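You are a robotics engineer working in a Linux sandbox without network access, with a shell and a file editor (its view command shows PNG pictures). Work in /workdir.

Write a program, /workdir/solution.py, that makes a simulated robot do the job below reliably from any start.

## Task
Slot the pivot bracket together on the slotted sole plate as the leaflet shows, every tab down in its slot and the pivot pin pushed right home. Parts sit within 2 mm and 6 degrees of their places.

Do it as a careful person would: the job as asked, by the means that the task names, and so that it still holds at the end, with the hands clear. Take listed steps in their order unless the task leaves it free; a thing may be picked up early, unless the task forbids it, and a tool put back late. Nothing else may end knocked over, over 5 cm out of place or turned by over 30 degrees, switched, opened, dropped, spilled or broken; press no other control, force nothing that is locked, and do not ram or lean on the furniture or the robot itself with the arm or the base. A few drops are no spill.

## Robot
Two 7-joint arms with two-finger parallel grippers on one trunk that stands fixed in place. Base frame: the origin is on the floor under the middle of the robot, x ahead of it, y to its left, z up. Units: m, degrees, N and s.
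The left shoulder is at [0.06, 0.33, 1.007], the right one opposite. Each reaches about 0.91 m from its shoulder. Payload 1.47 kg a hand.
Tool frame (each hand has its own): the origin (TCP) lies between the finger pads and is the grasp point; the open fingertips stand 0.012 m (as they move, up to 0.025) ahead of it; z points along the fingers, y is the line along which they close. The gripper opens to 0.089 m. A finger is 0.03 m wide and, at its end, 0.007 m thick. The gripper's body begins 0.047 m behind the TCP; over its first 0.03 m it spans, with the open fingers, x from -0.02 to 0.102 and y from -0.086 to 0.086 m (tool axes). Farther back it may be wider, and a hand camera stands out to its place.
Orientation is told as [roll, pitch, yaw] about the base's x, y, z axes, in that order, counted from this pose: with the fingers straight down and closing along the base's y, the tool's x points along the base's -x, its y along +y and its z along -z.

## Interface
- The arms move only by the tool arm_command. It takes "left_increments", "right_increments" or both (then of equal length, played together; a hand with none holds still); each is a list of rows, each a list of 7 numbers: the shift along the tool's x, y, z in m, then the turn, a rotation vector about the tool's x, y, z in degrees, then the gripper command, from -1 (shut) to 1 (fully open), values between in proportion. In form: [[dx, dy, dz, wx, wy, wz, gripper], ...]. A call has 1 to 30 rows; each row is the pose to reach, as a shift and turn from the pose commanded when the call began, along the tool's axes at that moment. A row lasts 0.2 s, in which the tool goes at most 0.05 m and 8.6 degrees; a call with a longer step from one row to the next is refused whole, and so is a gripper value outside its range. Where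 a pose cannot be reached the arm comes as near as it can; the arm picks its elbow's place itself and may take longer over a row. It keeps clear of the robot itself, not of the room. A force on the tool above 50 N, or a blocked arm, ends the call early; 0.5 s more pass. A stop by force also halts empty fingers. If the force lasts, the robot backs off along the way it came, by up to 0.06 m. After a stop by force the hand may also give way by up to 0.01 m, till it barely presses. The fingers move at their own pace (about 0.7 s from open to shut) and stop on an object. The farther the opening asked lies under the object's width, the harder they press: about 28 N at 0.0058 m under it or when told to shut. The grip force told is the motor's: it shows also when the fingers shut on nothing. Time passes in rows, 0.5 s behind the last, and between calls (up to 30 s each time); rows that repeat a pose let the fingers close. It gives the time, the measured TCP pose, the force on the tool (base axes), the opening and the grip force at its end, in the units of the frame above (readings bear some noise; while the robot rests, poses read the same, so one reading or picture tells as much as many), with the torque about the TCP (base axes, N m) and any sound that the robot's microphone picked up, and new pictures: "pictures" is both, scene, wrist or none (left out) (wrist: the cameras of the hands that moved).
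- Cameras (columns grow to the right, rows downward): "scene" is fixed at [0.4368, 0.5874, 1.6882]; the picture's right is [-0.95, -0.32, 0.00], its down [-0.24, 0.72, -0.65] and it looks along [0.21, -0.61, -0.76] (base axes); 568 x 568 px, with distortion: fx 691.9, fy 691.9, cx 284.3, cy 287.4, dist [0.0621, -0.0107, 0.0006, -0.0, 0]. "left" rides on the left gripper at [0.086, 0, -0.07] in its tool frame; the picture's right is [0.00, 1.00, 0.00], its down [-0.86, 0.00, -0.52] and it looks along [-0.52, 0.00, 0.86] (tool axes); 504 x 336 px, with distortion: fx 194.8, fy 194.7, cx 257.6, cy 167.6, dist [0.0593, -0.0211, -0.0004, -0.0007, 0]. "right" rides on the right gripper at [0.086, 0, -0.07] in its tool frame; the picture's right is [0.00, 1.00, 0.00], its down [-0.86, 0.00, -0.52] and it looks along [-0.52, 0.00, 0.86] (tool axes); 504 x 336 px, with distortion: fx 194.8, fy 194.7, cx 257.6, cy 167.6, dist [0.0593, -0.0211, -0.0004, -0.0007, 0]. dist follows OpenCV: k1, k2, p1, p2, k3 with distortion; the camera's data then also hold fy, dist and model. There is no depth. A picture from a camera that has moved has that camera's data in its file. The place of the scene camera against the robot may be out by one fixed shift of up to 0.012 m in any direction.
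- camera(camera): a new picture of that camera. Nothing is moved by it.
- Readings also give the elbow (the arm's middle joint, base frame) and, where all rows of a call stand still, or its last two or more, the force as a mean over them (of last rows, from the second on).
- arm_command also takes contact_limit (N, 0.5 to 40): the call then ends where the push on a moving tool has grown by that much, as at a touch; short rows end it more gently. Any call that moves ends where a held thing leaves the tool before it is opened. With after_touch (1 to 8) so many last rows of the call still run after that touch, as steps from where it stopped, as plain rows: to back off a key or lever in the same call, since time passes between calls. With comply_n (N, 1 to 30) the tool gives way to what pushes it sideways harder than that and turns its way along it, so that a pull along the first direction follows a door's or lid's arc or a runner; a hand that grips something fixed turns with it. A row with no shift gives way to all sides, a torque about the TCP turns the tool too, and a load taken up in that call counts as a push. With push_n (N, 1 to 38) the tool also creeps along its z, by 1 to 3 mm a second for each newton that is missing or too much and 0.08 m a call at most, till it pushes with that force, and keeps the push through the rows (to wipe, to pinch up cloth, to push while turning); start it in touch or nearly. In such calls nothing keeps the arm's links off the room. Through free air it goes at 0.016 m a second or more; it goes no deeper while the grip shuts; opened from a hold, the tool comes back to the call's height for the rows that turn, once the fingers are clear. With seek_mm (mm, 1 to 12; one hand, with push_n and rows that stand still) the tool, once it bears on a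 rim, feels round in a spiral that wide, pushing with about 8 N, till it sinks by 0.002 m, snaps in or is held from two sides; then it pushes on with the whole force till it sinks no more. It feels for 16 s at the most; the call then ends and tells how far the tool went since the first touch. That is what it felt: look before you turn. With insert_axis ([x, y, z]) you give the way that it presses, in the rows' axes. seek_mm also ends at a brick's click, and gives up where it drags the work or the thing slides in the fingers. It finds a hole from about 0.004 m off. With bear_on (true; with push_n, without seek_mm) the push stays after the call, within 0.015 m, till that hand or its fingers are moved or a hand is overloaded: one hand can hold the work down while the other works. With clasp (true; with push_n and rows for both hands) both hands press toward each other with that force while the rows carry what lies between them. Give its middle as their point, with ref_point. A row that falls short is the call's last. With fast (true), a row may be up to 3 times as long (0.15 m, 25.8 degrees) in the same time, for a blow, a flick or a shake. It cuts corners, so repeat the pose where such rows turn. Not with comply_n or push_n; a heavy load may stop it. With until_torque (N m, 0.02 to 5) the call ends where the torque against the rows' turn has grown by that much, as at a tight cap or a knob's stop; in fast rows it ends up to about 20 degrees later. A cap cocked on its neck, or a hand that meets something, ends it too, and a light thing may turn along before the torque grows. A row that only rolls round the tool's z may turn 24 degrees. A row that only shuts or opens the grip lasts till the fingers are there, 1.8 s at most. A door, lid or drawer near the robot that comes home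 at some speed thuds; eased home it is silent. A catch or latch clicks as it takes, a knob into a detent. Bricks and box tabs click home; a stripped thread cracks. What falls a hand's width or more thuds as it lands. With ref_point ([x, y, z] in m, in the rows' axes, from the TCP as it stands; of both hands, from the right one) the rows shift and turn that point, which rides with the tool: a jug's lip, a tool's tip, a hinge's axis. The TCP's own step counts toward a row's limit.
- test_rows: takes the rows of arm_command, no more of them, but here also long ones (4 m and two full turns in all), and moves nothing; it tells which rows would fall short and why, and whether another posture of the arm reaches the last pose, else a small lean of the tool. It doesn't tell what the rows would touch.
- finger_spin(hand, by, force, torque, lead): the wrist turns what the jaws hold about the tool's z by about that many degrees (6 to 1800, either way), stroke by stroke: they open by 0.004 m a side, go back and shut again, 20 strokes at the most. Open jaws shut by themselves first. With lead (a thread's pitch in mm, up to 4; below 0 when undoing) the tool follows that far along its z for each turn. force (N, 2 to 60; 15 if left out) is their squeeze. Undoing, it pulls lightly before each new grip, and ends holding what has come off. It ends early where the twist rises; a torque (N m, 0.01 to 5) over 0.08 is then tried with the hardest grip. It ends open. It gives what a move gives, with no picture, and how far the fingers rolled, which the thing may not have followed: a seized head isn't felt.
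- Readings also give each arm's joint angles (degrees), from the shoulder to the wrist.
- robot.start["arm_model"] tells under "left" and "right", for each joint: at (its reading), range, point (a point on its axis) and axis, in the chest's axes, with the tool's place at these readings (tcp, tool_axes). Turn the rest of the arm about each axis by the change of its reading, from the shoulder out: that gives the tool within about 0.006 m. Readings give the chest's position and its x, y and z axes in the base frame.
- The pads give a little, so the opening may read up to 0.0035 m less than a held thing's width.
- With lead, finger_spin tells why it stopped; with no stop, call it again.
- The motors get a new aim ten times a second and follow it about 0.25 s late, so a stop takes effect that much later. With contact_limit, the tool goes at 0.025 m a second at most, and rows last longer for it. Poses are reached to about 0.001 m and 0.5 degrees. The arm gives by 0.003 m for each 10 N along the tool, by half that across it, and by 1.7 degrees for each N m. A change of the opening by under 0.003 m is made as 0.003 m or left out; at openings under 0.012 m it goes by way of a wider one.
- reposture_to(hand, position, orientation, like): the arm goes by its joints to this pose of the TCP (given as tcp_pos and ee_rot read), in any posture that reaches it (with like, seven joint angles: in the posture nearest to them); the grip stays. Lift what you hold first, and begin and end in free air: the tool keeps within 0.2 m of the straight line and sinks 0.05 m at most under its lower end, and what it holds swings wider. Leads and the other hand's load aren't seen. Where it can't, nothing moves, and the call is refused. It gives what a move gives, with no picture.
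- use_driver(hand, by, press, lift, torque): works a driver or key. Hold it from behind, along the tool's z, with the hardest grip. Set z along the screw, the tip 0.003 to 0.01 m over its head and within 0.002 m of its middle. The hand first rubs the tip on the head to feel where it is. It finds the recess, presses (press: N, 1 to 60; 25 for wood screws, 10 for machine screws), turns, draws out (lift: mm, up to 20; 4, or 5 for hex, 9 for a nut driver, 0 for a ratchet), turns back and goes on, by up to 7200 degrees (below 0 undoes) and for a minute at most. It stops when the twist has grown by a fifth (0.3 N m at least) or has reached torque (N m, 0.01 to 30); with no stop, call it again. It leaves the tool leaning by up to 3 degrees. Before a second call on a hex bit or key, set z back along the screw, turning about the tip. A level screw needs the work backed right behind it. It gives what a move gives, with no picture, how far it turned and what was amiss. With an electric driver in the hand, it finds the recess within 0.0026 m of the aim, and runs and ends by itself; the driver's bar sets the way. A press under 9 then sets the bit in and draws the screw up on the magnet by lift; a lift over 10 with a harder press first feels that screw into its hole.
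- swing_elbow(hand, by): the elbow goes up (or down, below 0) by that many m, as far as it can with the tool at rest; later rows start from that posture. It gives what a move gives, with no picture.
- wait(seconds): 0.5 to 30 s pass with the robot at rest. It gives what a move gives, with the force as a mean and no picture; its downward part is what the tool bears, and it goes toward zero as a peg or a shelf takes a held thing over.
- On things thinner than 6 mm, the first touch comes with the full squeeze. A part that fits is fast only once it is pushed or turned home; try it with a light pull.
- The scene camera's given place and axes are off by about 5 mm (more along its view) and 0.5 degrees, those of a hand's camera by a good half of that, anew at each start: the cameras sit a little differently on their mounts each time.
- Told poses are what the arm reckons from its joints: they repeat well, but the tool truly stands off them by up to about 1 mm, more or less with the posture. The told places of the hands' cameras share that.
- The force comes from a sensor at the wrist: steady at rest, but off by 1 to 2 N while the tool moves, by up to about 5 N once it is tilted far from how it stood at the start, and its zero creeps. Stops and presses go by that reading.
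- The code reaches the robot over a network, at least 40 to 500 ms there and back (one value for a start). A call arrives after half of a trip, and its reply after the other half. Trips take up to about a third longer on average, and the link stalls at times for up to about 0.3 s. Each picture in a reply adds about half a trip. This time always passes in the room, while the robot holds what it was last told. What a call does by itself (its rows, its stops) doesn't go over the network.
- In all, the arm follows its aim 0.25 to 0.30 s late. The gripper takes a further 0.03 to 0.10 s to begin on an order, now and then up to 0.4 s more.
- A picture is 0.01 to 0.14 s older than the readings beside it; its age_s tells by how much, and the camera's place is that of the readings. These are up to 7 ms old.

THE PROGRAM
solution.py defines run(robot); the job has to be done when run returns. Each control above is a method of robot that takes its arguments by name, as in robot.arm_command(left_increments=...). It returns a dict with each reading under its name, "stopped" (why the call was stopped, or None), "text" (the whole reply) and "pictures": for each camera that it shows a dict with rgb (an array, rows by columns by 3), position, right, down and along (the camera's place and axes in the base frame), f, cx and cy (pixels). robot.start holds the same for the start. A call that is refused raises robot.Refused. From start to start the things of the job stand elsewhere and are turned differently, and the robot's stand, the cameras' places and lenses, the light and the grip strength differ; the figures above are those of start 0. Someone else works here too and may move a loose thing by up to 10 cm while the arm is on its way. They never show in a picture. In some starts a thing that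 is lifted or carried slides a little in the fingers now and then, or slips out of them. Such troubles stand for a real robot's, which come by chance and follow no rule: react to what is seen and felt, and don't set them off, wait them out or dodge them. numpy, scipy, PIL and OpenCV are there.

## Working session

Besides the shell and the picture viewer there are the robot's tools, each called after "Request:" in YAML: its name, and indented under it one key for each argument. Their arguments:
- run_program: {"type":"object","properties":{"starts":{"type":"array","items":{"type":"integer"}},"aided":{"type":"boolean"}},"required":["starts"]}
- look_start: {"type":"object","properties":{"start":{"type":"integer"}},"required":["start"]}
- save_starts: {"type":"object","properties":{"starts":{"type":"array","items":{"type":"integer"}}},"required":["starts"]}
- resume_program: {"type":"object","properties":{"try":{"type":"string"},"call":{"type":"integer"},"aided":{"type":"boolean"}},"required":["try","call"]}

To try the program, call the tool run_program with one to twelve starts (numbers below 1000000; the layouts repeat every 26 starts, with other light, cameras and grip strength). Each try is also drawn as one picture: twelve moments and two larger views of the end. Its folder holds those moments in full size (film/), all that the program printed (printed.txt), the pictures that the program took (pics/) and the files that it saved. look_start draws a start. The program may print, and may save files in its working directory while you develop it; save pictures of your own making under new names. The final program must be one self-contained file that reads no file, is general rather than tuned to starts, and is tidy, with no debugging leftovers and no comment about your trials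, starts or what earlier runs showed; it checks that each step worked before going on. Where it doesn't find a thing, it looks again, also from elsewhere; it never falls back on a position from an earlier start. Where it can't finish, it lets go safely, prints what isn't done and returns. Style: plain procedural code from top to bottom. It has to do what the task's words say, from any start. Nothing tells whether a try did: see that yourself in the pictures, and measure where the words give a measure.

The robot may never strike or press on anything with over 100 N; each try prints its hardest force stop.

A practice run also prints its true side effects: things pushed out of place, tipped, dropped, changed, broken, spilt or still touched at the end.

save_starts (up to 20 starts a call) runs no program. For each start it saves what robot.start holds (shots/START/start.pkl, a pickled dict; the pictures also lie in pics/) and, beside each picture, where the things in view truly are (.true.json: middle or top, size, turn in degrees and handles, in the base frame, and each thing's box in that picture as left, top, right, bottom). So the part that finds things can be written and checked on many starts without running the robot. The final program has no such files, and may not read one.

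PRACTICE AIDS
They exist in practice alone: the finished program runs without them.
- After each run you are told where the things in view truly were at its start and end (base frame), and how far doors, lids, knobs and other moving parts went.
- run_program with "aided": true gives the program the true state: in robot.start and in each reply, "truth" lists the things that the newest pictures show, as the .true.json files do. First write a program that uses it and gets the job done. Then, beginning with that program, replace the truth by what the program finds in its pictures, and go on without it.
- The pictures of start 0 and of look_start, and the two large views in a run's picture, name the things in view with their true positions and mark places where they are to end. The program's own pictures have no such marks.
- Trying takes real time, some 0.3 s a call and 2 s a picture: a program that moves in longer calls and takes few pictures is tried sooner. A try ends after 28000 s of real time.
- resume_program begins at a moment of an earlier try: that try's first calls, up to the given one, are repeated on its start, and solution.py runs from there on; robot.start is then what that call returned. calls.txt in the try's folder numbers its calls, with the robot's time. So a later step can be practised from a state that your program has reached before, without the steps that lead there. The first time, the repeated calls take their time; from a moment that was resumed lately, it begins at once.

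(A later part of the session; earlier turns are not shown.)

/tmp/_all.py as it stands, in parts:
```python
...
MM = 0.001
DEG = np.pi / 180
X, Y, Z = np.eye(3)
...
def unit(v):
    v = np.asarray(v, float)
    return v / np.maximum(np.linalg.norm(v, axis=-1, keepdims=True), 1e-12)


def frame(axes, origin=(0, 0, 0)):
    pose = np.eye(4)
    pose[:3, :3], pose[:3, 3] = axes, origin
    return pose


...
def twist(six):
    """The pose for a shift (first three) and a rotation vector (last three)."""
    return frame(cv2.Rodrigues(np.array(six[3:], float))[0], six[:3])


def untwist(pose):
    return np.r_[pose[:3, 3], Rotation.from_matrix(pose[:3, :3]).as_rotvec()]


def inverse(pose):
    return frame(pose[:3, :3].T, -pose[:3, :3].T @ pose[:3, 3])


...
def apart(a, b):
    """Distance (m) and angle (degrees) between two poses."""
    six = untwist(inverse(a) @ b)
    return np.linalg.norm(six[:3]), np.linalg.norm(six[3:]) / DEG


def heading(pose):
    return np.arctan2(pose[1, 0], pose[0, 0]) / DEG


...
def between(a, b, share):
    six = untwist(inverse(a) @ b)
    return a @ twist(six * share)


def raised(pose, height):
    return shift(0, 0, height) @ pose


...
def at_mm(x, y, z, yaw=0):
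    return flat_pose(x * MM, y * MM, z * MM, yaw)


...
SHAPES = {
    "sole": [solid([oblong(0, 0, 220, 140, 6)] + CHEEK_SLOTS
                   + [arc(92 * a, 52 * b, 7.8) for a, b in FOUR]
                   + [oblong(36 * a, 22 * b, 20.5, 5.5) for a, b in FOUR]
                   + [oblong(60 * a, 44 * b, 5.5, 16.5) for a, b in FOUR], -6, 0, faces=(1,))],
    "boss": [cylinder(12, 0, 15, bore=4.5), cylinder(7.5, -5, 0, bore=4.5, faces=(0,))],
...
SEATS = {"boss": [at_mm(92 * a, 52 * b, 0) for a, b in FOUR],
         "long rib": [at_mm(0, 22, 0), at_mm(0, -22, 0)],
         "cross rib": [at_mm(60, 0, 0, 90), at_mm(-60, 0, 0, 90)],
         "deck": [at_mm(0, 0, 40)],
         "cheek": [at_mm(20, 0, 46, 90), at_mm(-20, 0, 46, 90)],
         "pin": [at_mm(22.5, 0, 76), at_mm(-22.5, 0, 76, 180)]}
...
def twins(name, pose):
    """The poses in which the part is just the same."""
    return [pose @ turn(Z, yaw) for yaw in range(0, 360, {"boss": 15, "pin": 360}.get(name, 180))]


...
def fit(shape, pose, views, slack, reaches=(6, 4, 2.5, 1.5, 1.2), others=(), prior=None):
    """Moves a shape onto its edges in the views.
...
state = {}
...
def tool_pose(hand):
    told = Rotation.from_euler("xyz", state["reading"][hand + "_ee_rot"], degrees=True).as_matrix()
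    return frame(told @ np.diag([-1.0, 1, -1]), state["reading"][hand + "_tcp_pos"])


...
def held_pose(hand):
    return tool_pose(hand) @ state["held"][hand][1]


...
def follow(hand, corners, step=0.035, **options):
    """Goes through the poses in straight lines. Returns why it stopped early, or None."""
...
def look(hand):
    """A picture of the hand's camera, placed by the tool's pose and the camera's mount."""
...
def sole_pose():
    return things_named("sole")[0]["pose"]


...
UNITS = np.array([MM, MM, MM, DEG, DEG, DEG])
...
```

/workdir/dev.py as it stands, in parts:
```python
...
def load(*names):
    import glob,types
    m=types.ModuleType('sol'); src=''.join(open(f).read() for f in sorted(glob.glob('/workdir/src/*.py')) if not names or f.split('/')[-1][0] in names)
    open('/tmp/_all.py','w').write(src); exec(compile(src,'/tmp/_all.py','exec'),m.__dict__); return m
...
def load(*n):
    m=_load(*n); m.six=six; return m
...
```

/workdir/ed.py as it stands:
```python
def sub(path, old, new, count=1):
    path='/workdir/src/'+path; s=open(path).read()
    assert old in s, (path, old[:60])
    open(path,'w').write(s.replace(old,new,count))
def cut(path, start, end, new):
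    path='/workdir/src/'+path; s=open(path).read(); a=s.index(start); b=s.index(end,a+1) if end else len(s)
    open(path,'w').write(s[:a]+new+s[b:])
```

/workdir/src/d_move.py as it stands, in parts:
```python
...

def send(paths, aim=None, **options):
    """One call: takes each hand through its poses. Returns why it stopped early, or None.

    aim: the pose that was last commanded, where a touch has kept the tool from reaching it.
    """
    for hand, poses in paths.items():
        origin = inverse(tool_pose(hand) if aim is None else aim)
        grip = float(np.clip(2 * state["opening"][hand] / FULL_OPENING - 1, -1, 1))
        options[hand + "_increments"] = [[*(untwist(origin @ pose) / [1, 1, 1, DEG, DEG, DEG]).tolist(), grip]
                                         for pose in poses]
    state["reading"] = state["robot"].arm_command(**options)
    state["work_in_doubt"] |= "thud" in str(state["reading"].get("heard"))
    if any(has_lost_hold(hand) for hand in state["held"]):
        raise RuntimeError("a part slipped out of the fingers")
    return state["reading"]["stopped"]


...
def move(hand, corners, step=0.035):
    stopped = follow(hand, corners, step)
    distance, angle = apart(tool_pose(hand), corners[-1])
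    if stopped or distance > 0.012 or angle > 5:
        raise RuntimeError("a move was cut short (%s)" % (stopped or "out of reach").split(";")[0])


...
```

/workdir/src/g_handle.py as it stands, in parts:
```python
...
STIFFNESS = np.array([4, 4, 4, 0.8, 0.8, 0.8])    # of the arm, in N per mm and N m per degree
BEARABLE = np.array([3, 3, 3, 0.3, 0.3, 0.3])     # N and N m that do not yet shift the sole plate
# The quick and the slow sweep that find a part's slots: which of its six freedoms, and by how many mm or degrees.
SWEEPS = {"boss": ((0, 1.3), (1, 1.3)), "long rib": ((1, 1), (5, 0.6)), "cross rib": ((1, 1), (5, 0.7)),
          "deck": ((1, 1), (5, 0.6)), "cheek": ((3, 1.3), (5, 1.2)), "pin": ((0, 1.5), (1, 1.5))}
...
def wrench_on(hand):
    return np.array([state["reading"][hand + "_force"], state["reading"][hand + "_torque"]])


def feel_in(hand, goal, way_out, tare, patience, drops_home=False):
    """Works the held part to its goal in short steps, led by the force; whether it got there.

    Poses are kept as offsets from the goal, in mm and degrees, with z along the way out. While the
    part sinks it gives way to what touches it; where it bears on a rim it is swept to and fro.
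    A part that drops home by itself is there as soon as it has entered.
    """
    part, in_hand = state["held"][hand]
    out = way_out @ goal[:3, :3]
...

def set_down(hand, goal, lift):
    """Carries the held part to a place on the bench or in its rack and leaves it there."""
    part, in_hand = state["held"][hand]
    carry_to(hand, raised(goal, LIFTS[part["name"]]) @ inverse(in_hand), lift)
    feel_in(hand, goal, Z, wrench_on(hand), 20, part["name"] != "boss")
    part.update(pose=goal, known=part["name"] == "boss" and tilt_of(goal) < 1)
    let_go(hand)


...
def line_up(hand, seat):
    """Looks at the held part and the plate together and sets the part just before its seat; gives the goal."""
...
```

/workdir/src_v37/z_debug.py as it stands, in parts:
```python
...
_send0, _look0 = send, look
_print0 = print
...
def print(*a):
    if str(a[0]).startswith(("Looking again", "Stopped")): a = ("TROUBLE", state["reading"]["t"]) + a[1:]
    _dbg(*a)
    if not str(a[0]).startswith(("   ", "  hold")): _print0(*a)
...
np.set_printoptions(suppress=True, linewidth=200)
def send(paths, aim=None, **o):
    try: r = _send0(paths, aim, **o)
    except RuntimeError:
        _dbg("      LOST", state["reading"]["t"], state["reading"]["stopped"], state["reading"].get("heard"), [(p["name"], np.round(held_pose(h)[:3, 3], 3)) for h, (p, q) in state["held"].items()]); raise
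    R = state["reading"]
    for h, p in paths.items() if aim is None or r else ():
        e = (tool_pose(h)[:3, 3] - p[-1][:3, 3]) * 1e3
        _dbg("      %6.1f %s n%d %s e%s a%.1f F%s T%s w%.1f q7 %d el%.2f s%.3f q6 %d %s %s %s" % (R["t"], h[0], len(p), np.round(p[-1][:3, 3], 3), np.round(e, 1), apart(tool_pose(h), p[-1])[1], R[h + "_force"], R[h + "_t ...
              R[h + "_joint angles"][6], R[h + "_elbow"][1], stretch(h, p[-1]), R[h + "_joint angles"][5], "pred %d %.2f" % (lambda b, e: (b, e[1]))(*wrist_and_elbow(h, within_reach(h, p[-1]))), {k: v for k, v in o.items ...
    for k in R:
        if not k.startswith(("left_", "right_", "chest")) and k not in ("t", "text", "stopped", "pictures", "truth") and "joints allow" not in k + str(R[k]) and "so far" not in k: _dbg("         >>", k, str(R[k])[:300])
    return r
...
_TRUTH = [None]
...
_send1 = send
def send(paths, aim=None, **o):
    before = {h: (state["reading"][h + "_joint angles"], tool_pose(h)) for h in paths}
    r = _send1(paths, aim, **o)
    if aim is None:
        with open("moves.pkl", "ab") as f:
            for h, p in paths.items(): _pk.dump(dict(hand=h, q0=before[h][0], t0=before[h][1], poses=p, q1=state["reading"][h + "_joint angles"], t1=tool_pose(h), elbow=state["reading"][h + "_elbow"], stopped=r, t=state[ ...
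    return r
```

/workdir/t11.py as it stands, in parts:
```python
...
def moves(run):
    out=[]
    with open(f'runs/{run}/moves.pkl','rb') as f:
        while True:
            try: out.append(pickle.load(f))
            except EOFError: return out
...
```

```bash
cd /workdir && for f in e1.py e2.py e3.py; do echo "## $f"; head -c 900 $f; done; cat build.sh; cat snip.py | head -20
```

```text
## e1.py
def run2():
    hand="right"
    park("left")
    b=[t for t in things_named("boss") if t["seat"] is not None]
    boss=min(b,key=lambda t:np.linalg.norm(t["pose"][:2,3]-[0.666,-0.158])); p=boss["pose"][:3,3].copy(); state["things"]=[t for t in state["things"] if t is not boss]
    state["opening"][hand]=0.0
    g=flat_pose(*p,bearing(hand,p))@DOWN@turn(Y,40)@shift(0.015,0,-0.0246)
    travel(hand,raised(g,0.012)); rest(); F0=force_on(hand); follow(hand,[raised(g,-0.008)],contact_limit=3)
    print("touch",np.round((tool_pose(hand)[:3,3]-g[:3,3])*1e3,1),force_on(hand)-F0)
    follow(hand,[raised(tool_pose(hand),-0.004)])
    print("pressed",np.round((tool_pose(hand)[:3,3]-g[:3,3])*1e3,1),force_on(hand)-F0)
    for k in range(20):
        d=np.array([-0.05,0.012,0])*(1 if k%2==0 else -1)
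        n=30 if k<10 else 15
        a=tool_pose(hand)
        r=send({hand:[shift(d*(i+1)/n)@a for i ## e2.py
def run2():
    hand="left"
    part,in_hand=state["held"][hand]
    now=tool_pose(hand)@in_hand
    goal=min((t for s in SEATS[part["name"]] for t in twins(part["name"],sole_pose()@s)),key=lambda g:apart(g,now)[0]+apart(g,now)[1]/100)
    U=np.array([MM]*3+[DEG]*3)
    where=lambda: untwist(inverse(goal)@tool_pose(hand)@in_hand)/U
    tool=lambda a: goal@twist(a*U)@inverse(in_hand)
    rest(); F0=force_on(hand); T0=np.array(state["reading"][hand+"_torque"])
    print([k for k in state["reading"] if k.startswith("left") or not k.startswith("right")])
    aim=[where()]
    def go(a):
        a=np.array(a,float); r=send({hand:[tool(a)]},aim=tool(aim[0])); aim[0]=a
        R=goal[:3,:3].T
        print("%.1f"%state["reading"]["t"],a[[0,1,2,5]],np.round(where(),2),np.round(R@(force_on(hand)-F0),1),np.round(R@(np.array(state["reading"][hand+"_torque"])-T0),2),r or "")
    for z in (9,7,6,5,4,## e3.py
def run(robot):
    begin(robot)
    h="right"
    def show(tag):
        R=state["reading"]; print(tag, np.round(R[h+"_tcp_pos"],2), "spin %d"%lean_and_spin(h,tool_pose(h))[1], np.round(R[h+"_joint angles"]).astype(int), np.round(R[h+"_elbow"],2))
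    def rep(pose, like):
        angles = Rotation.from_matrix(pose[:3, :3] @ np.diag([-1.0, 1, -1])).as_euler("xyz", degrees=True)
        state["reading"] = robot.reposture_to(hand=h, position=pose[:3, 3].tolist(), orientation=angles.tolist(), like=like)
    print([m for m in robot.start["arm_model"]["right"]["range"]])
    for like in ([0,-15,0,125,0,70,0],[-40,-15,40,125,0,70,0],[40,-15,-40,125,0,70,0]):
        rep(home_pose(h),like); show("rep")
        send({h:[tool_pose(h)]*20}); show("still")
        for p,spin in (((0.67,-0.24,0.9),0),((0.67,-0.24,0.9),-70),((0.67,-0.24,0.9),0),((0.67,-0.24,0.9),100),((0.67,0.0,0.9),0),((0.76,-0.28,0cd /workdir
if [ "$1" = final ]; then cat src/[a-y]_*.py | grep -v '# DBG$' > solution.py; else cat src/[a-z]_*.py > solution.py; fi
[ -n "$2" ] && cat "$2" >> solution.py
python3 -m pyflakes solution.py 2>/dev/null; python3 -c "import solution"

# ---- forced drops (development only)
_rng = np.random.default_rng()
DROPS = {}
_carry0 = carry_to
def carry_to(hand, goal, lift):
    part = state["held"][hand][0]; name = part["name"]
    if not DROPS.get(name) or part["astray"]:
        return _carry0(hand, goal, lift)
    DROPS[name] -= 1
    start = raised(tool_pose(hand), lift); legs = carrying_legs(hand, start, goal)
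    n = len(legs[0]) + len(legs[-1]); k = int(_rng.integers(n // 6, n - 2))
    move(hand, [start, legs[0][0]], step=0.01)
    leg = legs[0]
    if k >= len(leg):
        move(hand, leg[2:-1:2] + leg[-1:], step=0.018); k -= len(leg); leg = legs[-1]; move(hand, leg[:1], step=0.01)
    k = max(0, min(k, len(leg) - 3))
    move(hand, leg[2:k:2] + leg[k:k + 1], step=0.018)
    part["pose"] = held_pose(hand); del state["held"][hand]
    state["opening"][hand] = min(FULL_OPENING, finger_gap(hand) + 0.045)
```

```bash
cd /workdir && cat > q.py <<'E'
import glob,re,numpy as np
R=[]
for f in sorted(glob.glob('runs/04[01]*/log.txt')+glob.glob('runs/03[89]*/log.txt')):
    name=None; seq=[]
    for line in open(f):
        if line.startswith('   == '): name=' '.join(line.split('[')[0].split()[1:-1])
        m=re.match(r'\s+feel (\d+) \[(.*?)\] \[(.*?)\] \[(.*?)\]',line)
        if m:
            seq.append((int(m[1]),np.array(m[2].split(),float),np.array(m[3].split(),float)))
            if len(seq)>2 and all(s[0]==0 and np.linalg.norm(s[2])<1.0 for s in seq[-3:]):
                a,b=seq[-2][1],seq[-1][1]
                cmd=-0.45*a*(np.abs(a)>[.25,.25,0,0,0,0]); cmd[2]=-3
                R.append(np.r_[cmd,b-a-cmd,b-a])
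        else: seq=[]
R=np.array(R); print(len(R))
rot=np.linalg.norm(R[:,3:6],axis=1); lat=np.linalg.norm(R[:,:2],axis=1)
for lo,hi in ((0,.03),(.03,.06),(.06,.09),(.09,.12),(.12,.16),(.16,.22),(.22,1)):
    s=(rot>=lo)&(rot<hi); print('rot cmd',lo,hi,s.sum(),'res xy',R[s,6:8].std().round(2),'d ang',np.abs(R[s,15:]).mean().round(2),'share unchanged',(np.abs(R[s,15:]).max(1)<0.11).mean().round(2))
un=np.abs(R[:,15:]).max(1)<0.11
print('xy res when angle unchanged',R[un,6:8].std(),'changed',R[~un,6:8].std())
for lo,hi in ((0,.01),(.01,.2),(.2,.3),(.3,2)):
    s=(lat>=lo)&(lat<hi); print('lat cmd',lo,hi,s.sum(),R[s,6:8].std().round(2),R[s&un,6:8].std().round(2))
E
python3 q.py
```

```text
1133
rot cmd 0 0.03 14 res xy 0.3 d ang 0.01 share unchanged 1.0
rot cmd 0.03 0.06 92 res xy 0.34 d ang 0.04 share unchanged 0.84
rot cmd 0.06 0.09 179 res xy 0.33 d ang 0.07 share unchanged 0.77
rot cmd 0.09 0.12 317 res xy 0.37 d ang 0.11 share unchanged 0.62
rot cmd 0.12 0.16 235 res xy 0.37 d ang 0.16 share unchanged 0.45
rot cmd 0.16 0.22 216 res xy 0.45 d ang 0.21 share unchanged 0.28
rot cmd 0.22 1 80 res xy 0.42 d ang 0.32 share unchanged 0.02
xy res when angle unchanged 0.360136546052851 changed 0.4033594249125544
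lat cmd 0 0.01 353 0.28 0.26
lat cmd 0.01 0.2 333 0.33 0.32
lat cmd 0.2 0.3 244 0.43 0.42
lat cmd 0.3 2 203 0.52 0.5
```

```bash
cd /workdir && cat > e4.py <<'E'
def run2():
    hand="left"; robot=state["robot"]
    def raw(rows, **o):
        state["reading"]=robot.arm_command(left_increments=[list(r)+[-1] for r in rows], **o); return state["reading"]
    def test(tag, d, n=1, rot=0, **o):
        P=[]
        for k in range(16):
            s=1 if (k//4)%2 else -1
            raw([[0,0,s*d*1e-3*(i+1)/n,0,0,s*rot] for i in range(n)], **o); P.append(untwist(inverse(T0)@tool_pose(hand))/UNITS)
        P=np.array(P); _print0(tag,d,n,rot,"sd",np.round(P.std(0),2),"sd diff",np.round(np.diff(P,axis=0).std(0),2))
    T0=tool_pose(hand)
    test("plain",0); test("plain",0.1); test("plain",0.3); test("plain",0.7); test("plain",1.5); test("plain",3); test("plain",3,4)
    test("rot",0,1,0.05); test("rot",0,1,0.2)
    test("limit",1.5,contact_limit=5); test("comply",1.5,comply_n=3)
E
python3 mkres.py 041_start143 36 e4.py
```

```text
194 372.1 s camera
```

Request:
resume_program:
  try: "041_start143"
  call: 194

```text
start 143: the program ran to its end; ended at 574 s after 176 calls; force stops 0; side effects: ram long is still touched; picture: runs/042_start143/film.png
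truly, at the start (base frame, m): slotted sole plate middle [0.7, -0.047, 0.743], turned -86.0 degrees; long rib middle [0.71, 0.195, 0.771], turned -90.0 degrees; sloped cross rib middle [0.61, 0.195, 0.769], turned -90.0 degrees; round-topped cheek plate middle [0.765, -0.247, 0.799], turned -90.0 degrees; long rib middle [0.76, 0.195, 0.771], turned -90.0 degrees; sloped cross rib middle [0.66, 0.195, 0.769], turned -90.0 degrees; round-topped cheek plate middle [0.765, -0.333, 0.799], turned -90.0 degrees; narrow deck plate middle [0.67, -0.29, 0.765], turned -90.0 degrees; threaded weld boss middle [0.588, -0.024, 0.75], turned 139.0 degrees; threaded weld boss middle [0.804, 0.117, 0.75], turned 143.0 degrees; threaded weld boss middle [0.572, -0.163, 0.75], turned -124.0 degrees; threaded weld boss middle [0.562, 0.082, 0.75], turned 78.0 degrees; pivot pin middle [0.584, -0.29, 0.764], turned 0.0 degrees; blue stop pin middle [0.587, 0.516, 0.768], turned -90.0 degrees; orange star knob middle [0.57, 0.585, 0.754], turned 0.0 degrees; blue stop pin middle [0.587, 0.46, 0.768], turned -90.0 degrees
truly, at the end (base frame, m): slotted sole plate middle [0.642, -0.021, 0.743], turned -106.0 degrees; long rib middle [0.622, -0.014, 0.786], turned -107.0 degrees; sloped cross rib middle [0.61, 0.195, 0.769], turned -90.0 degrees; round-topped cheek plate middle [0.765, -0.247, 0.799], turned -90.0 degrees; long rib middle [0.76, 0.195, 0.771], turned -90.0 degrees; sloped cross rib middle [0.66, 0.195, 0.769], turned -90.0 degrees; round-topped cheek plate middle [0.765, -0.333, 0.799], turned -90.0 degrees; narrow deck plate middle [0.67, -0.29, 0.765], turned -90.0 degrees; threaded weld boss middle [0.718, 0.052, 0.751], turned 160.0 degrees; threaded weld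 boss middle [0.666, -0.125, 0.751], turned -124.0 degrees; threaded weld boss middle [0.566, -0.095, 0.751], turned 62.0 degrees; pivot pin middle [0.584, -0.29, 0.764], turned 0.0 degrees; bracket leaflet middle [0.971, 0.077, 0.873], turned -90.0 degrees; short frame tube middle [0.76, 0.401, 0.752], turned 0.0 degrees
plain 0 1 0 sd [0. 0. 0. 0. 0. 0.] sd diff [0. 0. 0. 0. 0. 0.]
plain 0.1 1 0 sd [0. 0. 0. 0. 0. 0.] sd diff [0. 0. 0. 0. 0. 0.]
plain 0.3 1 0 sd [0.09 0.11 0.48 0.   0.03 0.  ] sd diff [0.09 0.1  0.56 0.   0.05 0.  ]
plain 0.7 1 0 sd [0.11 0.18 0.88 0.   0.04 0.  ] sd diff [0.17 0.13 0.91 0.   0.06 0.  ]
plain 1.5 1 0 sd [0.13 0.18 1.76 0.03 0.05 0.  ] sd diff [0.17 0.16 1.43 0.04 0.04 0.  ]
plain 3 1 0 sd [0.12 0.12 3.66 0.02 0.05 0.  ] sd diff [0.14 0.14 3.03 0.02 0.04 0.  ]
plain 3 4 0 sd [0.12 0.18 3.8  0.04 0.05 0.  ] sd diff [0.15 0.19 3.1  0.06 0.04 0.  ]
rot 0 1 0.05 sd [0. 0. 0. 0. 0. 0.] sd diff [0. 0. 0. 0. 0. 0.]
rot 0 1 0.2 sd [0.04 0.05 0.28 0.04 0.   0.3 ] sd diff [0.05 0.06 0.25 0.02 0.   0.37]
limit 1.5 1 0 sd [0.12 0.18 2.01 0.04 0.05 0.  ] sd diff [0.17 0.17 1.75 0.05 0.07 0.  ]
comply 1.5 1 0 sd [0.13 0.16 1.97 0.03 0.05 0.  ] sd diff [0.15 0.22 1.82 0.04 0.06 0.  ]
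```

```bash
cd /workdir && cat > e4.py <<'E'
def run2():
    hand="left"; robot=state["robot"]
    def raw(rows, **o):
        state["reading"]=robot.arm_command(left_increments=[list(r)+[-1] for r in rows], **o); return state["reading"]
    def test(d, show=False, **o):
        P=[]; C=[]; c=np.zeros(6); T0=tool_pose(hand)
        for k in range(24):
            s=1 if (k//4)%2 else -1; c=c+s*np.array(d)
            raw([s*np.array(d)*[1e-3,1e-3,1e-3,1,1,1]], **o); P.append(untwist(inverse(T0)@tool_pose(hand))/UNITS-c)
        P=np.array(P); _print0(np.round(d,2),"sd",np.round(P.std(0),2),"sd diff",np.round(np.diff(P,axis=0).std(0),2))
        if show: _print0(np.round(P[:,:3].T,1))
    raw([[0,0,-0.02,0,0,0]])
    for d in ([0,0,1.5,0,0,0],[.1,0,1.5,0,0,0],[.3,0,1.5,0,0,0],[.3,0,0,0,0,0],[1,0,0,0,0,0],[1,1,0,0,0,0],[0,0,1.5,.05,.05,.05],[0,0,1.5,0,0,.2],[0,0,1.5,.2,0,.05],[.15,0,0,0,0,0]):
        test(d, d in ([.3,0,1.5,0,0,0],[0,0,1.5,0,0,0]))
    raw([[0,0,0,0,7.5*k,0] for k in (1,2,3,4)])
    up=1.5*(-Z@tool_pose(hand)[:3,:3])
    test([0,0,1.5,0,0,0]); test([*up,0,0,0])
E
python3 mkres.py 041_start143 36 e4.py
```

```text
194 372.1 s camera
```

Request:
resume_program:
  try: "041_start143"
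  call: 194

```text
start 143: the program ran to its end; ended at 690 s after 290 calls; force stops 0; side effects: ram long is still touched; picture: runs/043_start143/film.png
truly, at the start (base frame, m): slotted sole plate middle [0.7, -0.047, 0.743], turned -86.0 degrees; long rib middle [0.71, 0.195, 0.771], turned -90.0 degrees; sloped cross rib middle [0.61, 0.195, 0.769], turned -90.0 degrees; round-topped cheek plate middle [0.765, -0.247, 0.799], turned -90.0 degrees; long rib middle [0.76, 0.195, 0.771], turned -90.0 degrees; sloped cross rib middle [0.66, 0.195, 0.769], turned -90.0 degrees; round-topped cheek plate middle [0.765, -0.333, 0.799], turned -90.0 degrees; narrow deck plate middle [0.67, -0.29, 0.765], turned -90.0 degrees; threaded weld boss middle [0.588, -0.024, 0.75], turned 139.0 degrees; threaded weld boss middle [0.804, 0.117, 0.75], turned 143.0 degrees; threaded weld boss middle [0.572, -0.163, 0.75], turned -124.0 degrees; threaded weld boss middle [0.562, 0.082, 0.75], turned 78.0 degrees; pivot pin middle [0.584, -0.29, 0.764], turned 0.0 degrees; blue stop pin middle [0.587, 0.516, 0.768], turned -90.0 degrees; orange star knob middle [0.57, 0.585, 0.754], turned 0.0 degrees; blue stop pin middle [0.587, 0.46, 0.768], turned -90.0 degrees
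truly, at the end (base frame, m): slotted sole plate middle [0.642, -0.021, 0.743], turned -106.0 degrees; long rib middle [0.619, -0.022, 0.808], turned -107.0 degrees; round-topped cheek plate middle [0.765, -0.247, 0.799], turned -90.0 degrees; long rib middle [0.76, 0.195, 0.771], turned -90.0 degrees; sloped cross rib middle [0.66, 0.195, 0.769], turned -90.0 degrees; round-topped cheek plate middle [0.765, -0.333, 0.799], turned -90.0 degrees; narrow deck plate middle [0.67, -0.29, 0.765], turned -90.0 degrees; threaded weld boss middle [0.618, 0.082, 0.751], turned 105.0 degrees; threaded weld boss middle [0.718, 0.052, 0.751], turned 160.0 degrees; threaded weld boss middle [0.666, -0.125, 0.751], turned -124.0 degrees; threaded weld boss middle [0.566, -0.095, 0.751], turned 62.0 degrees; pivot pin middle [0.584, -0.29, 0.764], turned 0.0 degrees; bracket leaflet middle [0.971, 0.077, 0.873], turned -90.0 degrees; short frame tube middle [0.76, 0.401, 0.752], turned 0.0 degrees
[0.  0.  1.5 0.  0.  0. ] sd [0.14 0.2  0.33 0.04 0.05 0.  ] sd diff [0.17 0.16 0.41 0.05 0.06 0.  ]
[[ 0.  -0.1 -0.   0.2  0.3  0.1  0.1  0.2  0.2  0.2  0.4  0.1  0.   0.1  0.3  0.4  0.2  0.5  0.2  0.3  0.2  0.3  0.4 -0. ]
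 [-0.3 -0.3 -0.5 -0.4 -0.6 -0.5 -0.5 -0.7 -0.9 -1.  -0.6 -0.5 -0.7 -0.7 -0.6 -0.9 -0.9 -1.  -1.  -0.7 -0.7 -0.7 -0.8 -0.7]
 [ 0.  -0.3 -0.3 -0.3 -0.6 -0.7 -0.9 -0.9 -1.  -0.4 -0.9 -0.6 -0.6 -0.7 -0.3 -0.6 -0.3 -1.1 -0.6 -0.3 -0.2  0.2 -0.8 -0.1]]
[0.1 0.  1.5 0.  0.  0. ] sd [0.41 0.14 0.38 0.03 0.05 0.  ] sd diff [0.47 0.17 0.62 0.04 0.06 0.  ]
[0.3 0.  1.5 0.  0.  0. ] sd [0.33 0.18 0.38 0.03 0.05 0.  ] sd diff [0.51 0.23 0.62 0.05 0.05 0.  ]
[[ 0.4  0.6  1.   0.2  1.1  0.6  0.3  0.   0.4  0.6  1.   0.3  1.1  0.6  0.5  0.2  0.4  0.6  1.1  0.2  1.   0.9  0.4  0.2]
 [-0.1  0.1  0.1  0.3  0.3 -0.1  0.   0.1 -0.   0.   0.1  0.4 -0.1  0.  -0.2 -0.3 -0.2 -0.2 -0.2  0.4 -0.   0.1 -0.1 -0.1]
 [-0.3 -1.2 -0.5 -0.1 -0.3 -0.2 -0.4 -0.6 -0.3 -0.8 -0.3 -0.2 -0.6 -0.3  0.3 -0.7 -0.7 -0.2 -1.1 -0.6 -0.8  0.4 -0.8  0.1]]
[0.3 0.  0.  0.  0.  0. ] sd [0.32 0.12 0.35 0.   0.04 0.  ] sd diff [0.44 0.14 0.27 0.   0.06 0.  ]
[1 0 0 0 0 0] sd [0.32 0.29 0.29 0.   0.05 0.  ] sd diff [0.45 0.42 0.35 0.   0.06 0.  ]
[1 1 0 0 0 0] sd [0.35 0.33 0.34 0.   0.05 0.  ] sd diff [0.59 0.41 0.4  0.   0.06 0.  ]
[0.   0.   1.5  0.05 0.05 0.05] sd [0.11 0.23 0.37 0.08 0.08 0.06] sd diff [0.13 0.24 0.64 0.08 0.08 0.05]
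[0.  0.  1.5 0.  0.  0.2] sd [0.12 0.15 0.36 0.09 0.03 0.16] sd diff [0.13 0.22 0.55 0.03 0.04 0.26]
[0.   0.   1.5  0.2  0.   0.05] sd [0.15 0.23 0.27 0.16 0.09 0.06] sd diff [0.21 0.22 0.48 0.23 0.09 0.05]
[0.15 0.   0.   0.   0.   0.  ] sd [0.18 0.   0.   0.   0.   0.  ] sd diff [0.15 0.   0.   0.   0.   0.  ]
[0.  0.  1.5 0.  0.  0. ] sd [0.28 0.4  0.33 0.03 0.   0.02] sd diff [0.42 0.52 0.45 0.05 0.   0.03]
[-0.75  0.    1.3   0.    0.    0.  ] sd [0.39 0.22 0.34 0.04 0.   0.  ] sd diff [0.46 0.26 0.55 0.05 0.   0.  ]
```

```bash
cd /workdir && cat > e4.py <<'E'
def run2():
    hand="left"; robot=state["robot"]
    def raw(rows, **o):
        state["reading"]=robot.arm_command(left_increments=[list(r)+[-1] for r in rows], **o); return state["reading"]
    def test(d, n=12):
        P=[]; Q=[]; V=[]; c=np.zeros(6); T0=tool_pose(hand); S=None
        for k in range(n):
            s=1 if (k//6)%2 else -1; c=c+s*np.array(d)
            raw([s*np.array(d)*[1e-3,1e-3,1e-3,1,1,1]]); P.append(untwist(inverse(T0)@tool_pose(hand))/UNITS-c)
            v=look(hand); v["pose"]=T0@twist(c*UNITS)@state["mount"][hand]
            f=fit(SHAPES["sole"],sole_pose(),[v],(6,6,.01,.001,.001,3),(5,3,2,1.5,1.2),[(SHAPES["long rib"],held_pose(hand))])["pose"]
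            S=f if S is None else S
            V.append(np.r_[-(f-S)[:3,3]@T0[:3,:3]*1e3, heading(f)-heading(S)])
            t=min((t for t in _TRUTH[0] if "long" in t["name"]),key=lambda t:np.linalg.norm(np.array(t["centre"])-T0[:3,3]))
            Q.append(np.array(t["centre"])@T0[:3,:3]*1e3-c[:3])
        P,Q,V=np.array(P),np.array(Q),np.array(V); _print0(d,t)
        _print0("read",np.round((P-P[0])[:,[0,1,2,5]].T,1)); _print0("true",np.round((Q-Q[0]).T,1)); _print0("seen",np.round(V[:,[0,1,3]].T,2))
    test([.4,.3,0.3,0,0,0.2])
E
python3 mkres.py 041_start143 36 e4.py
```

```text
194 372.1 s camera
```

Request:
resume_program:
  try: "041_start143"
  call: 194
  aided: true

```text
start 143: the program ran to its end; ended at 392 s after 24 calls; force stops 0; side effects: ram long is still touched; picture: runs/044_start143/film.png
truly, at the start (base frame, m): slotted sole plate middle [0.7, -0.047, 0.743], turned -86.0 degrees; long rib middle [0.71, 0.195, 0.771], turned -90.0 degrees; sloped cross rib middle [0.61, 0.195, 0.769], turned -90.0 degrees; round-topped cheek plate middle [0.765, -0.247, 0.799], turned -90.0 degrees; long rib middle [0.76, 0.195, 0.771], turned -90.0 degrees; sloped cross rib middle [0.66, 0.195, 0.769], turned -90.0 degrees; round-topped cheek plate middle [0.765, -0.333, 0.799], turned -90.0 degrees; narrow deck plate middle [0.67, -0.29, 0.765], turned -90.0 degrees; threaded weld boss middle [0.588, -0.024, 0.75], turned 139.0 degrees; threaded weld boss middle [0.804, 0.117, 0.75], turned 143.0 degrees; threaded weld boss middle [0.572, -0.163, 0.75], turned -124.0 degrees; threaded weld boss middle [0.562, 0.082, 0.75], turned 78.0 degrees; pivot pin middle [0.584, -0.29, 0.764], turned 0.0 degrees; blue stop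 pin middle [0.587, 0.516, 0.768], turned -90.0 degrees; orange star knob middle [0.57, 0.585, 0.754], turned 0.0 degrees; blue stop pin middle [0.587, 0.46, 0.768], turned -90.0 degrees
truly, at the end (base frame, m): slotted sole plate middle [0.642, -0.021, 0.743], turned -106.0 degrees; long rib middle [0.621, -0.014, 0.786], turned -107.0 degrees; sloped cross rib middle [0.61, 0.195, 0.769], turned -90.0 degrees; round-topped cheek plate middle [0.765, -0.247, 0.799], turned -90.0 degrees; long rib middle [0.76, 0.195, 0.771], turned -90.0 degrees; sloped cross rib middle [0.66, 0.195, 0.769], turned -90.0 degrees; round-topped cheek plate middle [0.765, -0.333, 0.799], turned -90.0 degrees; narrow deck plate middle [0.67, -0.29, 0.765], turned -90.0 degrees; threaded weld boss middle [0.718, 0.052, 0.751], turned 160.0 degrees; threaded weld boss middle [0.666, -0.125, 0.751], turned -124.0 degrees; threaded weld boss middle [0.566, -0.095, 0.751], turned 62.0 degrees; pivot pin middle [0.584, -0.29, 0.764], turned 0.0 degrees; bracket leaflet middle [0.971, 0.077, 0.873], turned -90.0 degrees; short frame tube middle [0.76, 0.401, 0.752], turned 0.0 degrees
[0.4, 0.3, 0.3, 0, 0, 0.2] {'name': 'long rib', 'centre': [0.621, -0.014, 0.786], 'size': [0.16, 0.005, 0.05], 'yaw': -107.0, 'tilt': 0, 'foot_top_z': [0.761, 0.811]}
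read [[ 0.   0.4 -0.2  0.   0.4 -0.4  0.3 -0.1 -0.5 -0.1 -0.5 -0.3]
 [ 0.   0.5  1.2  0.4  0.7  1.3  0.7  0.3  0.1  0.5  0.1  1. ]
 [ 0.   0.4  0.5  0.7  0.8 -0.2  0.8  0.2 -0.3  0.6  0.2 -0.2]
 [ 0.  -0.3 -0.1 -0.2 -0.2  0.  -0.2 -0.4 -0.1 -0.3 -0.5 -0.2]]
true [[ 0.   0.4 -0.2 -0.   0.4 -0.2  0.4 -0.  -0.4  0.4  0.  -0.1]
 [ 0.   0.3  0.9  0.2  0.5  1.1  0.5  0.2 -0.1  0.3  0.   0.7]
 [ 0.   0.3  0.6  0.9  1.2 -0.5  0.2 -0.1 -0.4  0.3  0.  -0.3]]
seen [[ 0.    0.24 -0.23 -0.21  0.34 -0.48  0.24 -0.35 -0.84  0.23 -0.46 -0.77]
 [ 0.    0.29  0.93  0.12  0.48  1.17  0.49  0.23  0.11  0.42  0.08  1.05]
 [ 0.   -0.27 -0.08 -0.38 -0.22  0.08 -0.18 -0.38 -0.02 -0.27 -0.44 -0.09]]
```

```bash
cd /workdir && cat > q.py <<'E'
import pickle,numpy as np,glob
from scipy.spatial.transform import Rotation as R
np.set_printoptions(precision=2,suppress=True,linewidth=170)
for run in ('041_start142','041_start143'):
  M=[]
  with open(f'runs/{run}/moves.pkl','rb') as f:
    while True:
        try: M.append(pickle.load(f))
        except EOFError: break
  for h in ('left','right'):
    P=np.array([m['t1'][:3,3] for m in M if m['hand']==h])*1e3
    A=np.array([R.from_matrix(m['t1'][:3,:3]@np.diag([-1.,1,-1])).as_euler('xyz',degrees=True) for m in M if m['hand']==h])
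    print(run,h,len(P))
    for nm,X,q in (('pos',P,1),('ang',A,0.5)):
        z=np.exp(2j*np.pi*X/q).mean(0); print('  ',nm,'coherence',np.abs(z),'phase',np.angle(z)/2/np.pi*q)
E
python3 q.py
```

```text
041_start142 left 112
   pos coherence [0.05 0.15 0.12] phase [ 0.4  -0.09  0.07]
   ang coherence [0.11 0.19 0.15] phase [ 0.01  0.06 -0.03]
041_start142 right 105
   pos coherence [0.05 0.04 0.12] phase [ 0.09 -0.02  0.34]
   ang coherence [0.17 0.16 0.38] phase [-0.02  0.25  0.04]
041_start143 left 89
   pos coherence [0.17 0.2  0.04] phase [ 0.01 -0.37  0.2 ]
   ang coherence [0.17 0.05 0.12] phase [-0.1   0.15  0.22]
041_start143 right 165
   pos coherence [0.07 0.11 0.03] phase [0.35 0.47 0.17]
   ang coherence [0.03 0.05 0.2 ] phase [-0.04 -0.01 -0.08]
```

```bash
cd /workdir && cat > e4.py <<'E'
def run2():
    hand="left"; robot=state["robot"]
    aim=[None]
    def to(pose, **o):
        n=int(max(apart(aim[0],pose)[0]/0.04,apart(aim[0],pose)[1]/8))+1
        rows=[[*(untwist(inverse(aim[0])@between(aim[0],pose,(k+1)/n))/[1,1,1,DEG,DEG,DEG]).tolist(),-1] for k in range(n)]
        state["reading"]=robot.arm_command(left_increments=rows, **o); aim[0]=pose
    def rep(p,a):
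        state["reading"]=robot.reposture_to(hand=hand,position=list(p),orientation=list(a),like=state["reading"]["left_joint angles"])
        aim[0]=P(p,a)
    P=lambda p,a: frame(Rotation.from_euler("xyz",a,degrees=True).as_matrix()@np.diag([-1.,1,-1]),p)
    follow(hand,[raised(tool_pose(hand),0.1)])
    p0=np.array([0.6,0.05,0.92]); a0=np.array([10.,-15,float(round(state["reading"]["left_ee_rot"][2]))+30])
    rep(p0,a0)
    def rd(p,a): return np.r_[(np.array(state["reading"]["left_tcp_pos"])-p)*1e3,np.array(state["reading"]["left_ee_rot"])-a]
    _print0("after rep",a0,rd(p0,a0))
    for k in (0,1,3,5):
        out=[]
        for i in range(1,12):
            d=np.zeros(6); d[k]=i*(0.22 if k<3 else 0.11); to(P(p0+d[:3]*1e-3,a0+d[3:])); out.append(rd(p0,a0))
        _print0(k); _print0(np.round(np.array(out).T[:3] if k<3 else np.array(out).T[3:],1)); to(P(p0,a0)); _print0("back",rd(p0,a0))
    rng=np.random.default_rng(1)
    for i in range(8):
        p=p0+rng.integers(-40,40,3)*1e-3; a=a0+rng.integers(-20,20,3)*0.5; to(P(p,a)); _print0(np.round(rd(p,a),1))
E
python3 mkres.py 041_start143 36 e4.py
```

```text
194 372.1 s camera
```

Request:
resume_program:
  try: "041_start143"
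  call: 194

```text
start 143: the program ran to its end; ended at 444 s after 58 calls; force stops 0; side effects: ram long is still touched; picture: runs/045_start143/film.png
truly, at the start (base frame, m): slotted sole plate middle [0.7, -0.047, 0.743], turned -86.0 degrees; long rib middle [0.71, 0.195, 0.771], turned -90.0 degrees; sloped cross rib middle [0.61, 0.195, 0.769], turned -90.0 degrees; round-topped cheek plate middle [0.765, -0.247, 0.799], turned -90.0 degrees; long rib middle [0.76, 0.195, 0.771], turned -90.0 degrees; sloped cross rib middle [0.66, 0.195, 0.769], turned -90.0 degrees; round-topped cheek plate middle [0.765, -0.333, 0.799], turned -90.0 degrees; narrow deck plate middle [0.67, -0.29, 0.765], turned -90.0 degrees; threaded weld boss middle [0.588, -0.024, 0.75], turned 139.0 degrees; threaded weld boss middle [0.804, 0.117, 0.75], turned 143.0 degrees; threaded weld boss middle [0.572, -0.163, 0.75], turned -124.0 degrees; threaded weld boss middle [0.562, 0.082, 0.75], turned 78.0 degrees; pivot pin middle [0.584, -0.29, 0.764], turned 0.0 degrees; blue stop pin middle [0.587, 0.516, 0.768], turned -90.0 degrees; orange star knob middle [0.57, 0.585, 0.754], turned 0.0 degrees; blue stop pin middle [0.587, 0.46, 0.768], turned -90.0 degrees
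truly, at the end (base frame, m): slotted sole plate middle [0.642, -0.021, 0.743], turned -106.0 degrees; long rib middle [0.556, 0.025, 0.889], turned -62.0 degrees; round-topped cheek plate middle [0.765, -0.247, 0.799], turned -90.0 degrees; long rib middle [0.76, 0.195, 0.771], turned -90.0 degrees; sloped cross rib middle [0.66, 0.195, 0.769], turned -90.0 degrees; round-topped cheek plate middle [0.765, -0.333, 0.799], turned -90.0 degrees; narrow deck plate middle [0.67, -0.29, 0.765], turned -90.0 degrees; threaded weld boss middle [0.718, 0.052, 0.751], turned 160.0 degrees; threaded weld boss middle [0.666, -0.125, 0.751], turned -124.0 degrees; threaded weld boss middle [0.566, -0.095, 0.751], turned 62.0 degrees; pivot pin middle [0.584, -0.29, 0.764], turned 0.0 degrees; bracket leaflet middle [0.971, 0.077, 0.873], turned -90.0 degrees
after rep [ 10. -15. 104.] [ 0.1 -0.6 -0.6 -0.1  0.1  0. ]
0
[[ 0.1  0.1  0.1  1.4  1.3  1.3  1.3  2.4  2.2  2.2  2.2]
 [-0.6 -0.6 -0.6 -0.6 -0.7 -0.7 -0.6 -0.5 -0.5 -0.5 -0.5]
 [-0.3 -0.3 -0.3 -0.1  0.   0.   0.   0.4  0.1  0.1  0.1]]
back [ 0.1 -0.7  0.3 -0.1  0.1  0. ]
1
[[ 0.3  0.3  0.3  0.5  0.3  0.3  0.3  0.3  0.5  0.4  0.4]
 [-0.6 -0.6 -0.6  0.5  0.5  0.5  0.5  0.5  1.7  1.6  1.6]
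 [ 0.4  0.4  0.4  1.   0.7  0.7  0.7  0.7  1.1  0.8  0.9]]
back [ 0.4 -0.7  0.6 -0.1  0.1  0. ]
3
[[-0.1  0.4  0.4  0.4  0.4  0.4  0.9  0.9  0.9  0.9  1.4]
 [ 0.1  0.   0.   0.   0.   0.  -0.1 -0.1 -0.1 -0.1 -0.2]
 [ 0.  -0.1 -0.1 -0.1 -0.1 -0.1 -0.3 -0.3 -0.3 -0.3  0.1]]
back [ 0.9 -0.6  0.8  0.2  0.1 -0.1]
5
[[ 0.2  0.2  0.2  0.2  0.2  0.2  0.2  0.2  0.2  0.2  0.2]
 [ 0.1  0.1  0.1  0.1  0.1  0.1  0.1  0.1  0.1  0.1  0.1]
 [-0.1 -0.1  0.4  0.4  0.4  0.4  0.4  0.9  0.9  0.9  0.9]]
back [ 1.1 -0.9  0.9  0.1  0.1 -0.1]
[  2.4  -0.4 -13.8  -6.7   6.8   5.5]
[  4.8  -2.8 -13.5  -5.4   7.3   3.6]
[  5.7  -4.5 -17.9  -5.7   7.3   4. ]
[  3.   -0.6 -14.5  -5.3   7.5   3.5]
[-6.  -4.3 -3.8 -6.3  9.7  5.8]
[-12.   -2.9 -15.   -5.5   9.7   5.2]
[-5.9 -3.1 -1.8 -4.7 10.7  5.4]
[ -5.3  -9.4 -12.1  -3.6  10.6   5. ]
```

```bash
cd /workdir && rm -rf src_v41 && cp -r src src_v41 && cat > q.py <<'E'
from ed import *
cut('src/g_handle.py','def feel_in(','def set_down(','''def nudge(hand, point, axes, change):
    """Shifts and turns a point that rides with the tool by about so many mm and degrees along these axes.

    The arm moves by whole mm and half degrees along the base's axes, so the nearest such step is asked
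    for; where staying put sideways is nearly as good, it stays put. Returns why it stopped early, or None.
    """
    tool, halves = tool_pose(hand), 2 * axes @ change[3:]
    spin = np.trunc(halves + 0.4 * np.sign(halves)) / 2 * DEG
    wanted, steps = change[:3] + np.cross(spin, tool[:3, 3] - point) @ axes / MM, WHOLE_STEPS @ axes
    step = WHOLE_STEPS[np.argmin(np.square(steps - wanted) @ [1, 1, 0.4] + 0.2 * np.hypot(*steps.T[:2]))]
    return send({hand: [twist(np.r_[tool[:3, 3] + step * MM, spin]) @ frame(tool[:3, :3])]})


def feel_in(hand, goal, way_out, tare, patience, drops_home=False):
    """Works the held part to its goal in short steps, led by the force; whether it got there.

    Poses are kept as offsets from the goal, in mm and degrees, with z along the way out. While the
    part sinks it gives way to what touches it; where it bears on a rim it is swept to and fro.
    A part that drops home by itself is there as soon as it has entered.
    """
    part, in_hand = state["held"][hand]
    out, rim = way_out @ goal[:3, :3], RIMS[part["name"]]
    lean = twist(np.r_[0, 0, 0, unit(np.cross(Z, out)) * np.arccos(np.clip(out[2], -1, 1))])
    goal, in_hand = goal @ lean, in_hand @ lean
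    quick, slow = np.zeros((2, 6))
    (first, quick[first]), (second, slow[second]) = SWEEPS[part["name"]]
    middle, level, stuck = np.zeros(6), np.inf, 0
    while True:
        pose = tool_pose(hand) @ in_hand
        now = untwist(inverse(goal) @ pose) / UNITS
        force, torque = wrench_on(hand) - tare
        push = np.ravel([force, torque + np.cross((tool_pose(hand) - pose)[:3, 3], force)] @ goal[:3, :3])
        level, stuck = (now[2], 0) if now[2] < level - 0.4 else (level, stuck + 1)
        print("      feel", stuck, np.round(now, 1), np.round(push[:3], 1), np.round(push[3:], 2))  # DBG
        deep, touched = now[2] < 2.3, np.linalg.norm(force) > 1.3
        if deep and drops_home:
            return True
        home = deep and stuck > 0 and push[2] > 4
        over = home or stuck > patience + 4 * deep or now[2] < -6
        wanted, limit = middle, BEARABLE
        if over:
            limit = 0
        elif stuck > 2 and not deep:
            size, phase = min(0.7 + stuck / 50, 1.8), 2 * np.pi * (stuck - 2)
            wanted = middle + size * (quick * np.sin(phase / 13) + slow * np.sin(phase / 47))
        elif touched:
            limit = YIELDING
            guided = (YIELDING == 0) & ((quick + slow == 0) | (now[2] < rim - 1))
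            middle[guided] = now[guided]
        change = np.clip(wanted - now, (push - limit) / STIFFNESS, (push + limit) / STIFFNESS)
        press = 0.5 if over else 5.5 if deep or stuck % 13 == 2 else 3.2
        wary = stuck or over or touched or now[2] < 9 or -3 < now[2] - rim < 4.5
        change[2] = (push[2] - press) / 2.5 if wary else -3
        stopped = nudge(hand, pose[:3, 3], goal[:3, :3], change)
        if stopped:
            raise RuntimeError("the %s could not be put in (%s)" % (part["name"], stopped.split(";")[0]))
        if over:
            return home


''')
sub('src/g_handle.py','''BEARABLE = np.array([3, 3, 3, 0.3, 0.3, 0.3])     # N and N m that do not yet shift the sole plate
''','''BEARABLE = np.array([5, 5, 5, 0.5, 0.5, 0.5])     # N and N m that do not yet shift the sole plate
YIELDING = np.array([0, 0, 0, 0.3, 0.3, 0])       # the same for a part that lets its slots guide it
WHOLE_STEPS = np.array(list(itertools.product(range(-4, 5), repeat=3)))
# How far short of its seat each part meets its first slot, in mm.
RIMS = {"boss": 5, "long rib": 5, "cross rib": 40, "deck": 5, "cheek": 50, "pin": 65}
''')
sub('src/d_move.py','''def send(paths, aim=None, **options):
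    """One call: takes each hand through its poses. Returns why it stopped early, or None.

    aim: the pose that was last commanded, where a touch has kept the tool from reaching it.
    """''','''def send(paths, **options):
    """One call: takes each hand through its poses. Returns why it stopped early, or None."""''')
sub('src/d_move.py','origin = inverse(tool_pose(hand) if aim is None else aim)','origin = inverse(tool_pose(hand))')
s=open('src/z_debug.py').read()
s=s.replace('def send(paths, aim=None, **o):\n    try: r = _send0(paths, aim, **o)','def send(paths, **o):\n    aim = 1 if __import__("sys")._getframe(2).f_code.co_name == "nudge" else None\n    try: r = _send0(paths, **o)')
s=s.replace('''def send(paths, aim=None, **o):
    before''','''def send(paths, **o):
    before''').replace('r = _send1(paths, aim, **o)\n    if aim is None:','r = _send1(paths, **o)\n    if __import__("sys")._getframe(1).f_code.co_name != "nudge":')
open('src/z_debug.py','w').write(s)
E
cat ed.py; python3 q.py; cat > e5.py <<'E'
def run2():
    hand="left"; part,in_hand=state["held"][hand]; name=part["name"]
    now=held_pose(hand)
    seat=min((t for s in SEATS[name] for t in twins(name,s)),key=lambda g:apart(sole_pose()@g,now)[0]+apart(sole_pose()@g,now)[1]/100)
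    rng=np.random.default_rng(5); tare=wrench_on(hand); log=[]
    n0=nudge
    def spy(h,*a):
        r=n0(h,*a); w=wrench_on(h)-tare; log.append([np.hypot(*w[0,:2]),abs(w[1,2]),w[0,2],"thud" in str(state["reading"].get("heard"))]); return r
    globals()["nudge"]=spy
    for k in range(14):
        goal=line_up(hand,seat); off=rng.uniform(-1,1,3)*[1.2,1.2,0.5]; log.clear()
        ok=feel_in(hand,goal@at_mm(off[0],off[1],0,off[2]),Z,tare,40)
        _print0(k,np.round(off,1),ok,len(log),np.round(np.max(log,0),2),np.round(sole_pose()[:2,3]*1e3,1))
        for up in (3,3,10): n0(hand,now[:3,3],np.eye(3),np.array([0,0,min(up,4),0,0,0]))
        move(hand,[raised(tool_pose(hand),0.01)])
        if state["work_in_doubt"]: _print0("THUD"); break
E
python3 mkres.py 041_start143 36 e5.py
```

```text
def sub(path, old, new, count=1):
    path='/workdir/src/'+path; s=open(path).read()
    assert old in s, (path, old[:60])
    open(path,'w').write(s.replace(old,new,count))
def cut(path, start, end, new):
    path='/workdir/src/'+path; s=open(path).read(); a=s.index(start); b=s.index(end,a+1) if end else len(s)
    open(path,'w').write(s[:a]+new+s[b:])
194 372.1 s cameraTraceback (most recent call last):
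  File "/workdir/q.py", line 2, in <module>
    cut('src/g_handle.py','def feel_in(','def set_down(','''def nudge(hand, point, axes, change):
    ~~~^^^^^^^^^^^^^^^^^^^^^^^^^^^^^^^^^^^^^^^^^^^^^^^^^^^^^^^^^^^^^^^^^^^^^^^^^^^^^^^^^^^^^^^^^^
        """Shifts and turns a point that rides with the tool by about so many mm and degrees along these axes.
        ^^^^^^^^^^^^^^^^^^^^^^^^^^^^^^^^^^^^^^^^^^^^^^^^^^^^^^^^^^^^^^^^^^^^^^^^^^^^^^^^^^^^^^^^^^^^^^^^^^^^^^
    ...<57 lines>...
    
    
    ''')
    ^^^^
  File "/workdir/ed.py", line 6, in cut
    path='/workdir/src/'+path; s=open(path).read(); a=s.index(start); b=s.index(end,a+1) if end else len(s)
                                 ~~~~^^^^^^
FileNotFoundError: [Errno 2] No such file or directory: '/workdir/src/src/g_handle.py'
```

Request:
resume_program:
  try: "041_start143"
  call: 194

```text
start 143: the program crashed; ended at 372 s after 0 calls; force stops 0; side effects: ram long is still touched; picture: runs/046_start143/film.png
truly, at the start (base frame, m): slotted sole plate middle [0.7, -0.047, 0.743], turned -86.0 degrees; long rib middle [0.71, 0.195, 0.771], turned -90.0 degrees; sloped cross rib middle [0.61, 0.195, 0.769], turned -90.0 degrees; round-topped cheek plate middle [0.765, -0.247, 0.799], turned -90.0 degrees; long rib middle [0.76, 0.195, 0.771], turned -90.0 degrees; sloped cross rib middle [0.66, 0.195, 0.769], turned -90.0 degrees; round-topped cheek plate middle [0.765, -0.333, 0.799], turned -90.0 degrees; narrow deck plate middle [0.67, -0.29, 0.765], turned -90.0 degrees; threaded weld boss middle [0.588, -0.024, 0.75], turned 139.0 degrees; threaded weld boss middle [0.804, 0.117, 0.75], turned 143.0 degrees; threaded weld boss middle [0.572, -0.163, 0.75], turned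 -124.0 degrees; threaded weld boss middle [0.562, 0.082, 0.75], turned 78.0 degrees; pivot pin middle [0.584, -0.29, 0.764], turned 0.0 degrees; blue stop pin middle [0.587, 0.516, 0.768], turned -90.0 degrees; orange star knob middle [0.57, 0.585, 0.754], turned 0.0 degrees; blue stop pin middle [0.587, 0.46, 0.768], turned -90.0 degrees
truly, at the end (base frame, m): slotted sole plate middle [0.642, -0.021, 0.743], turned -106.0 degrees; long rib middle [0.621, -0.014, 0.786], turned -107.0 degrees; sloped cross rib middle [0.61, 0.195, 0.769], turned -90.0 degrees; round-topped cheek plate middle [0.765, -0.247, 0.799], turned -90.0 degrees; long rib middle [0.76, 0.195, 0.771], turned -90.0 degrees; sloped cross rib middle [0.66, 0.195, 0.769], turned -90.0 degrees; round-topped cheek plate middle [0.765, -0.333, 0.799], turned -90.0 degrees; narrow deck plate middle [0.67, -0.29, 0.765], turned -90.0 degrees; threaded weld boss middle [0.718, 0.052, 0.751], turned 160.0 degrees; threaded weld boss middle [0.666, -0.125, 0.751], turned -124.0 degrees; threaded weld boss middle [0.566, -0.095, 0.751], turned 62.0 degrees; pivot pin middle [0.584, -0.29, 0.764], turned 0.0 degrees; bracket leaflet middle [0.971, 0.077, 0.873], turned -90.0 degrees; short frame tube middle [0.76, 0.401, 0.752], turned 0.0 degrees
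Traceback (most recent call last):
  File "solution.py", line 2210, in run
    run2()
    ~~~~^^
  File "solution.py", line 2216, in run2
    n0=nudge
       ^^^^^
NameError: name 'nudge' is not defined
```

```bash
cd /workdir && sed -i "s#cut('src/#cut('#; s#sub('src/#sub('#" q.py && python3 q.py && python3 mkres.py 041_start143 36 e5.py && grep -c nudge solution.py
```

```text
194 372.1 s camera
6
```

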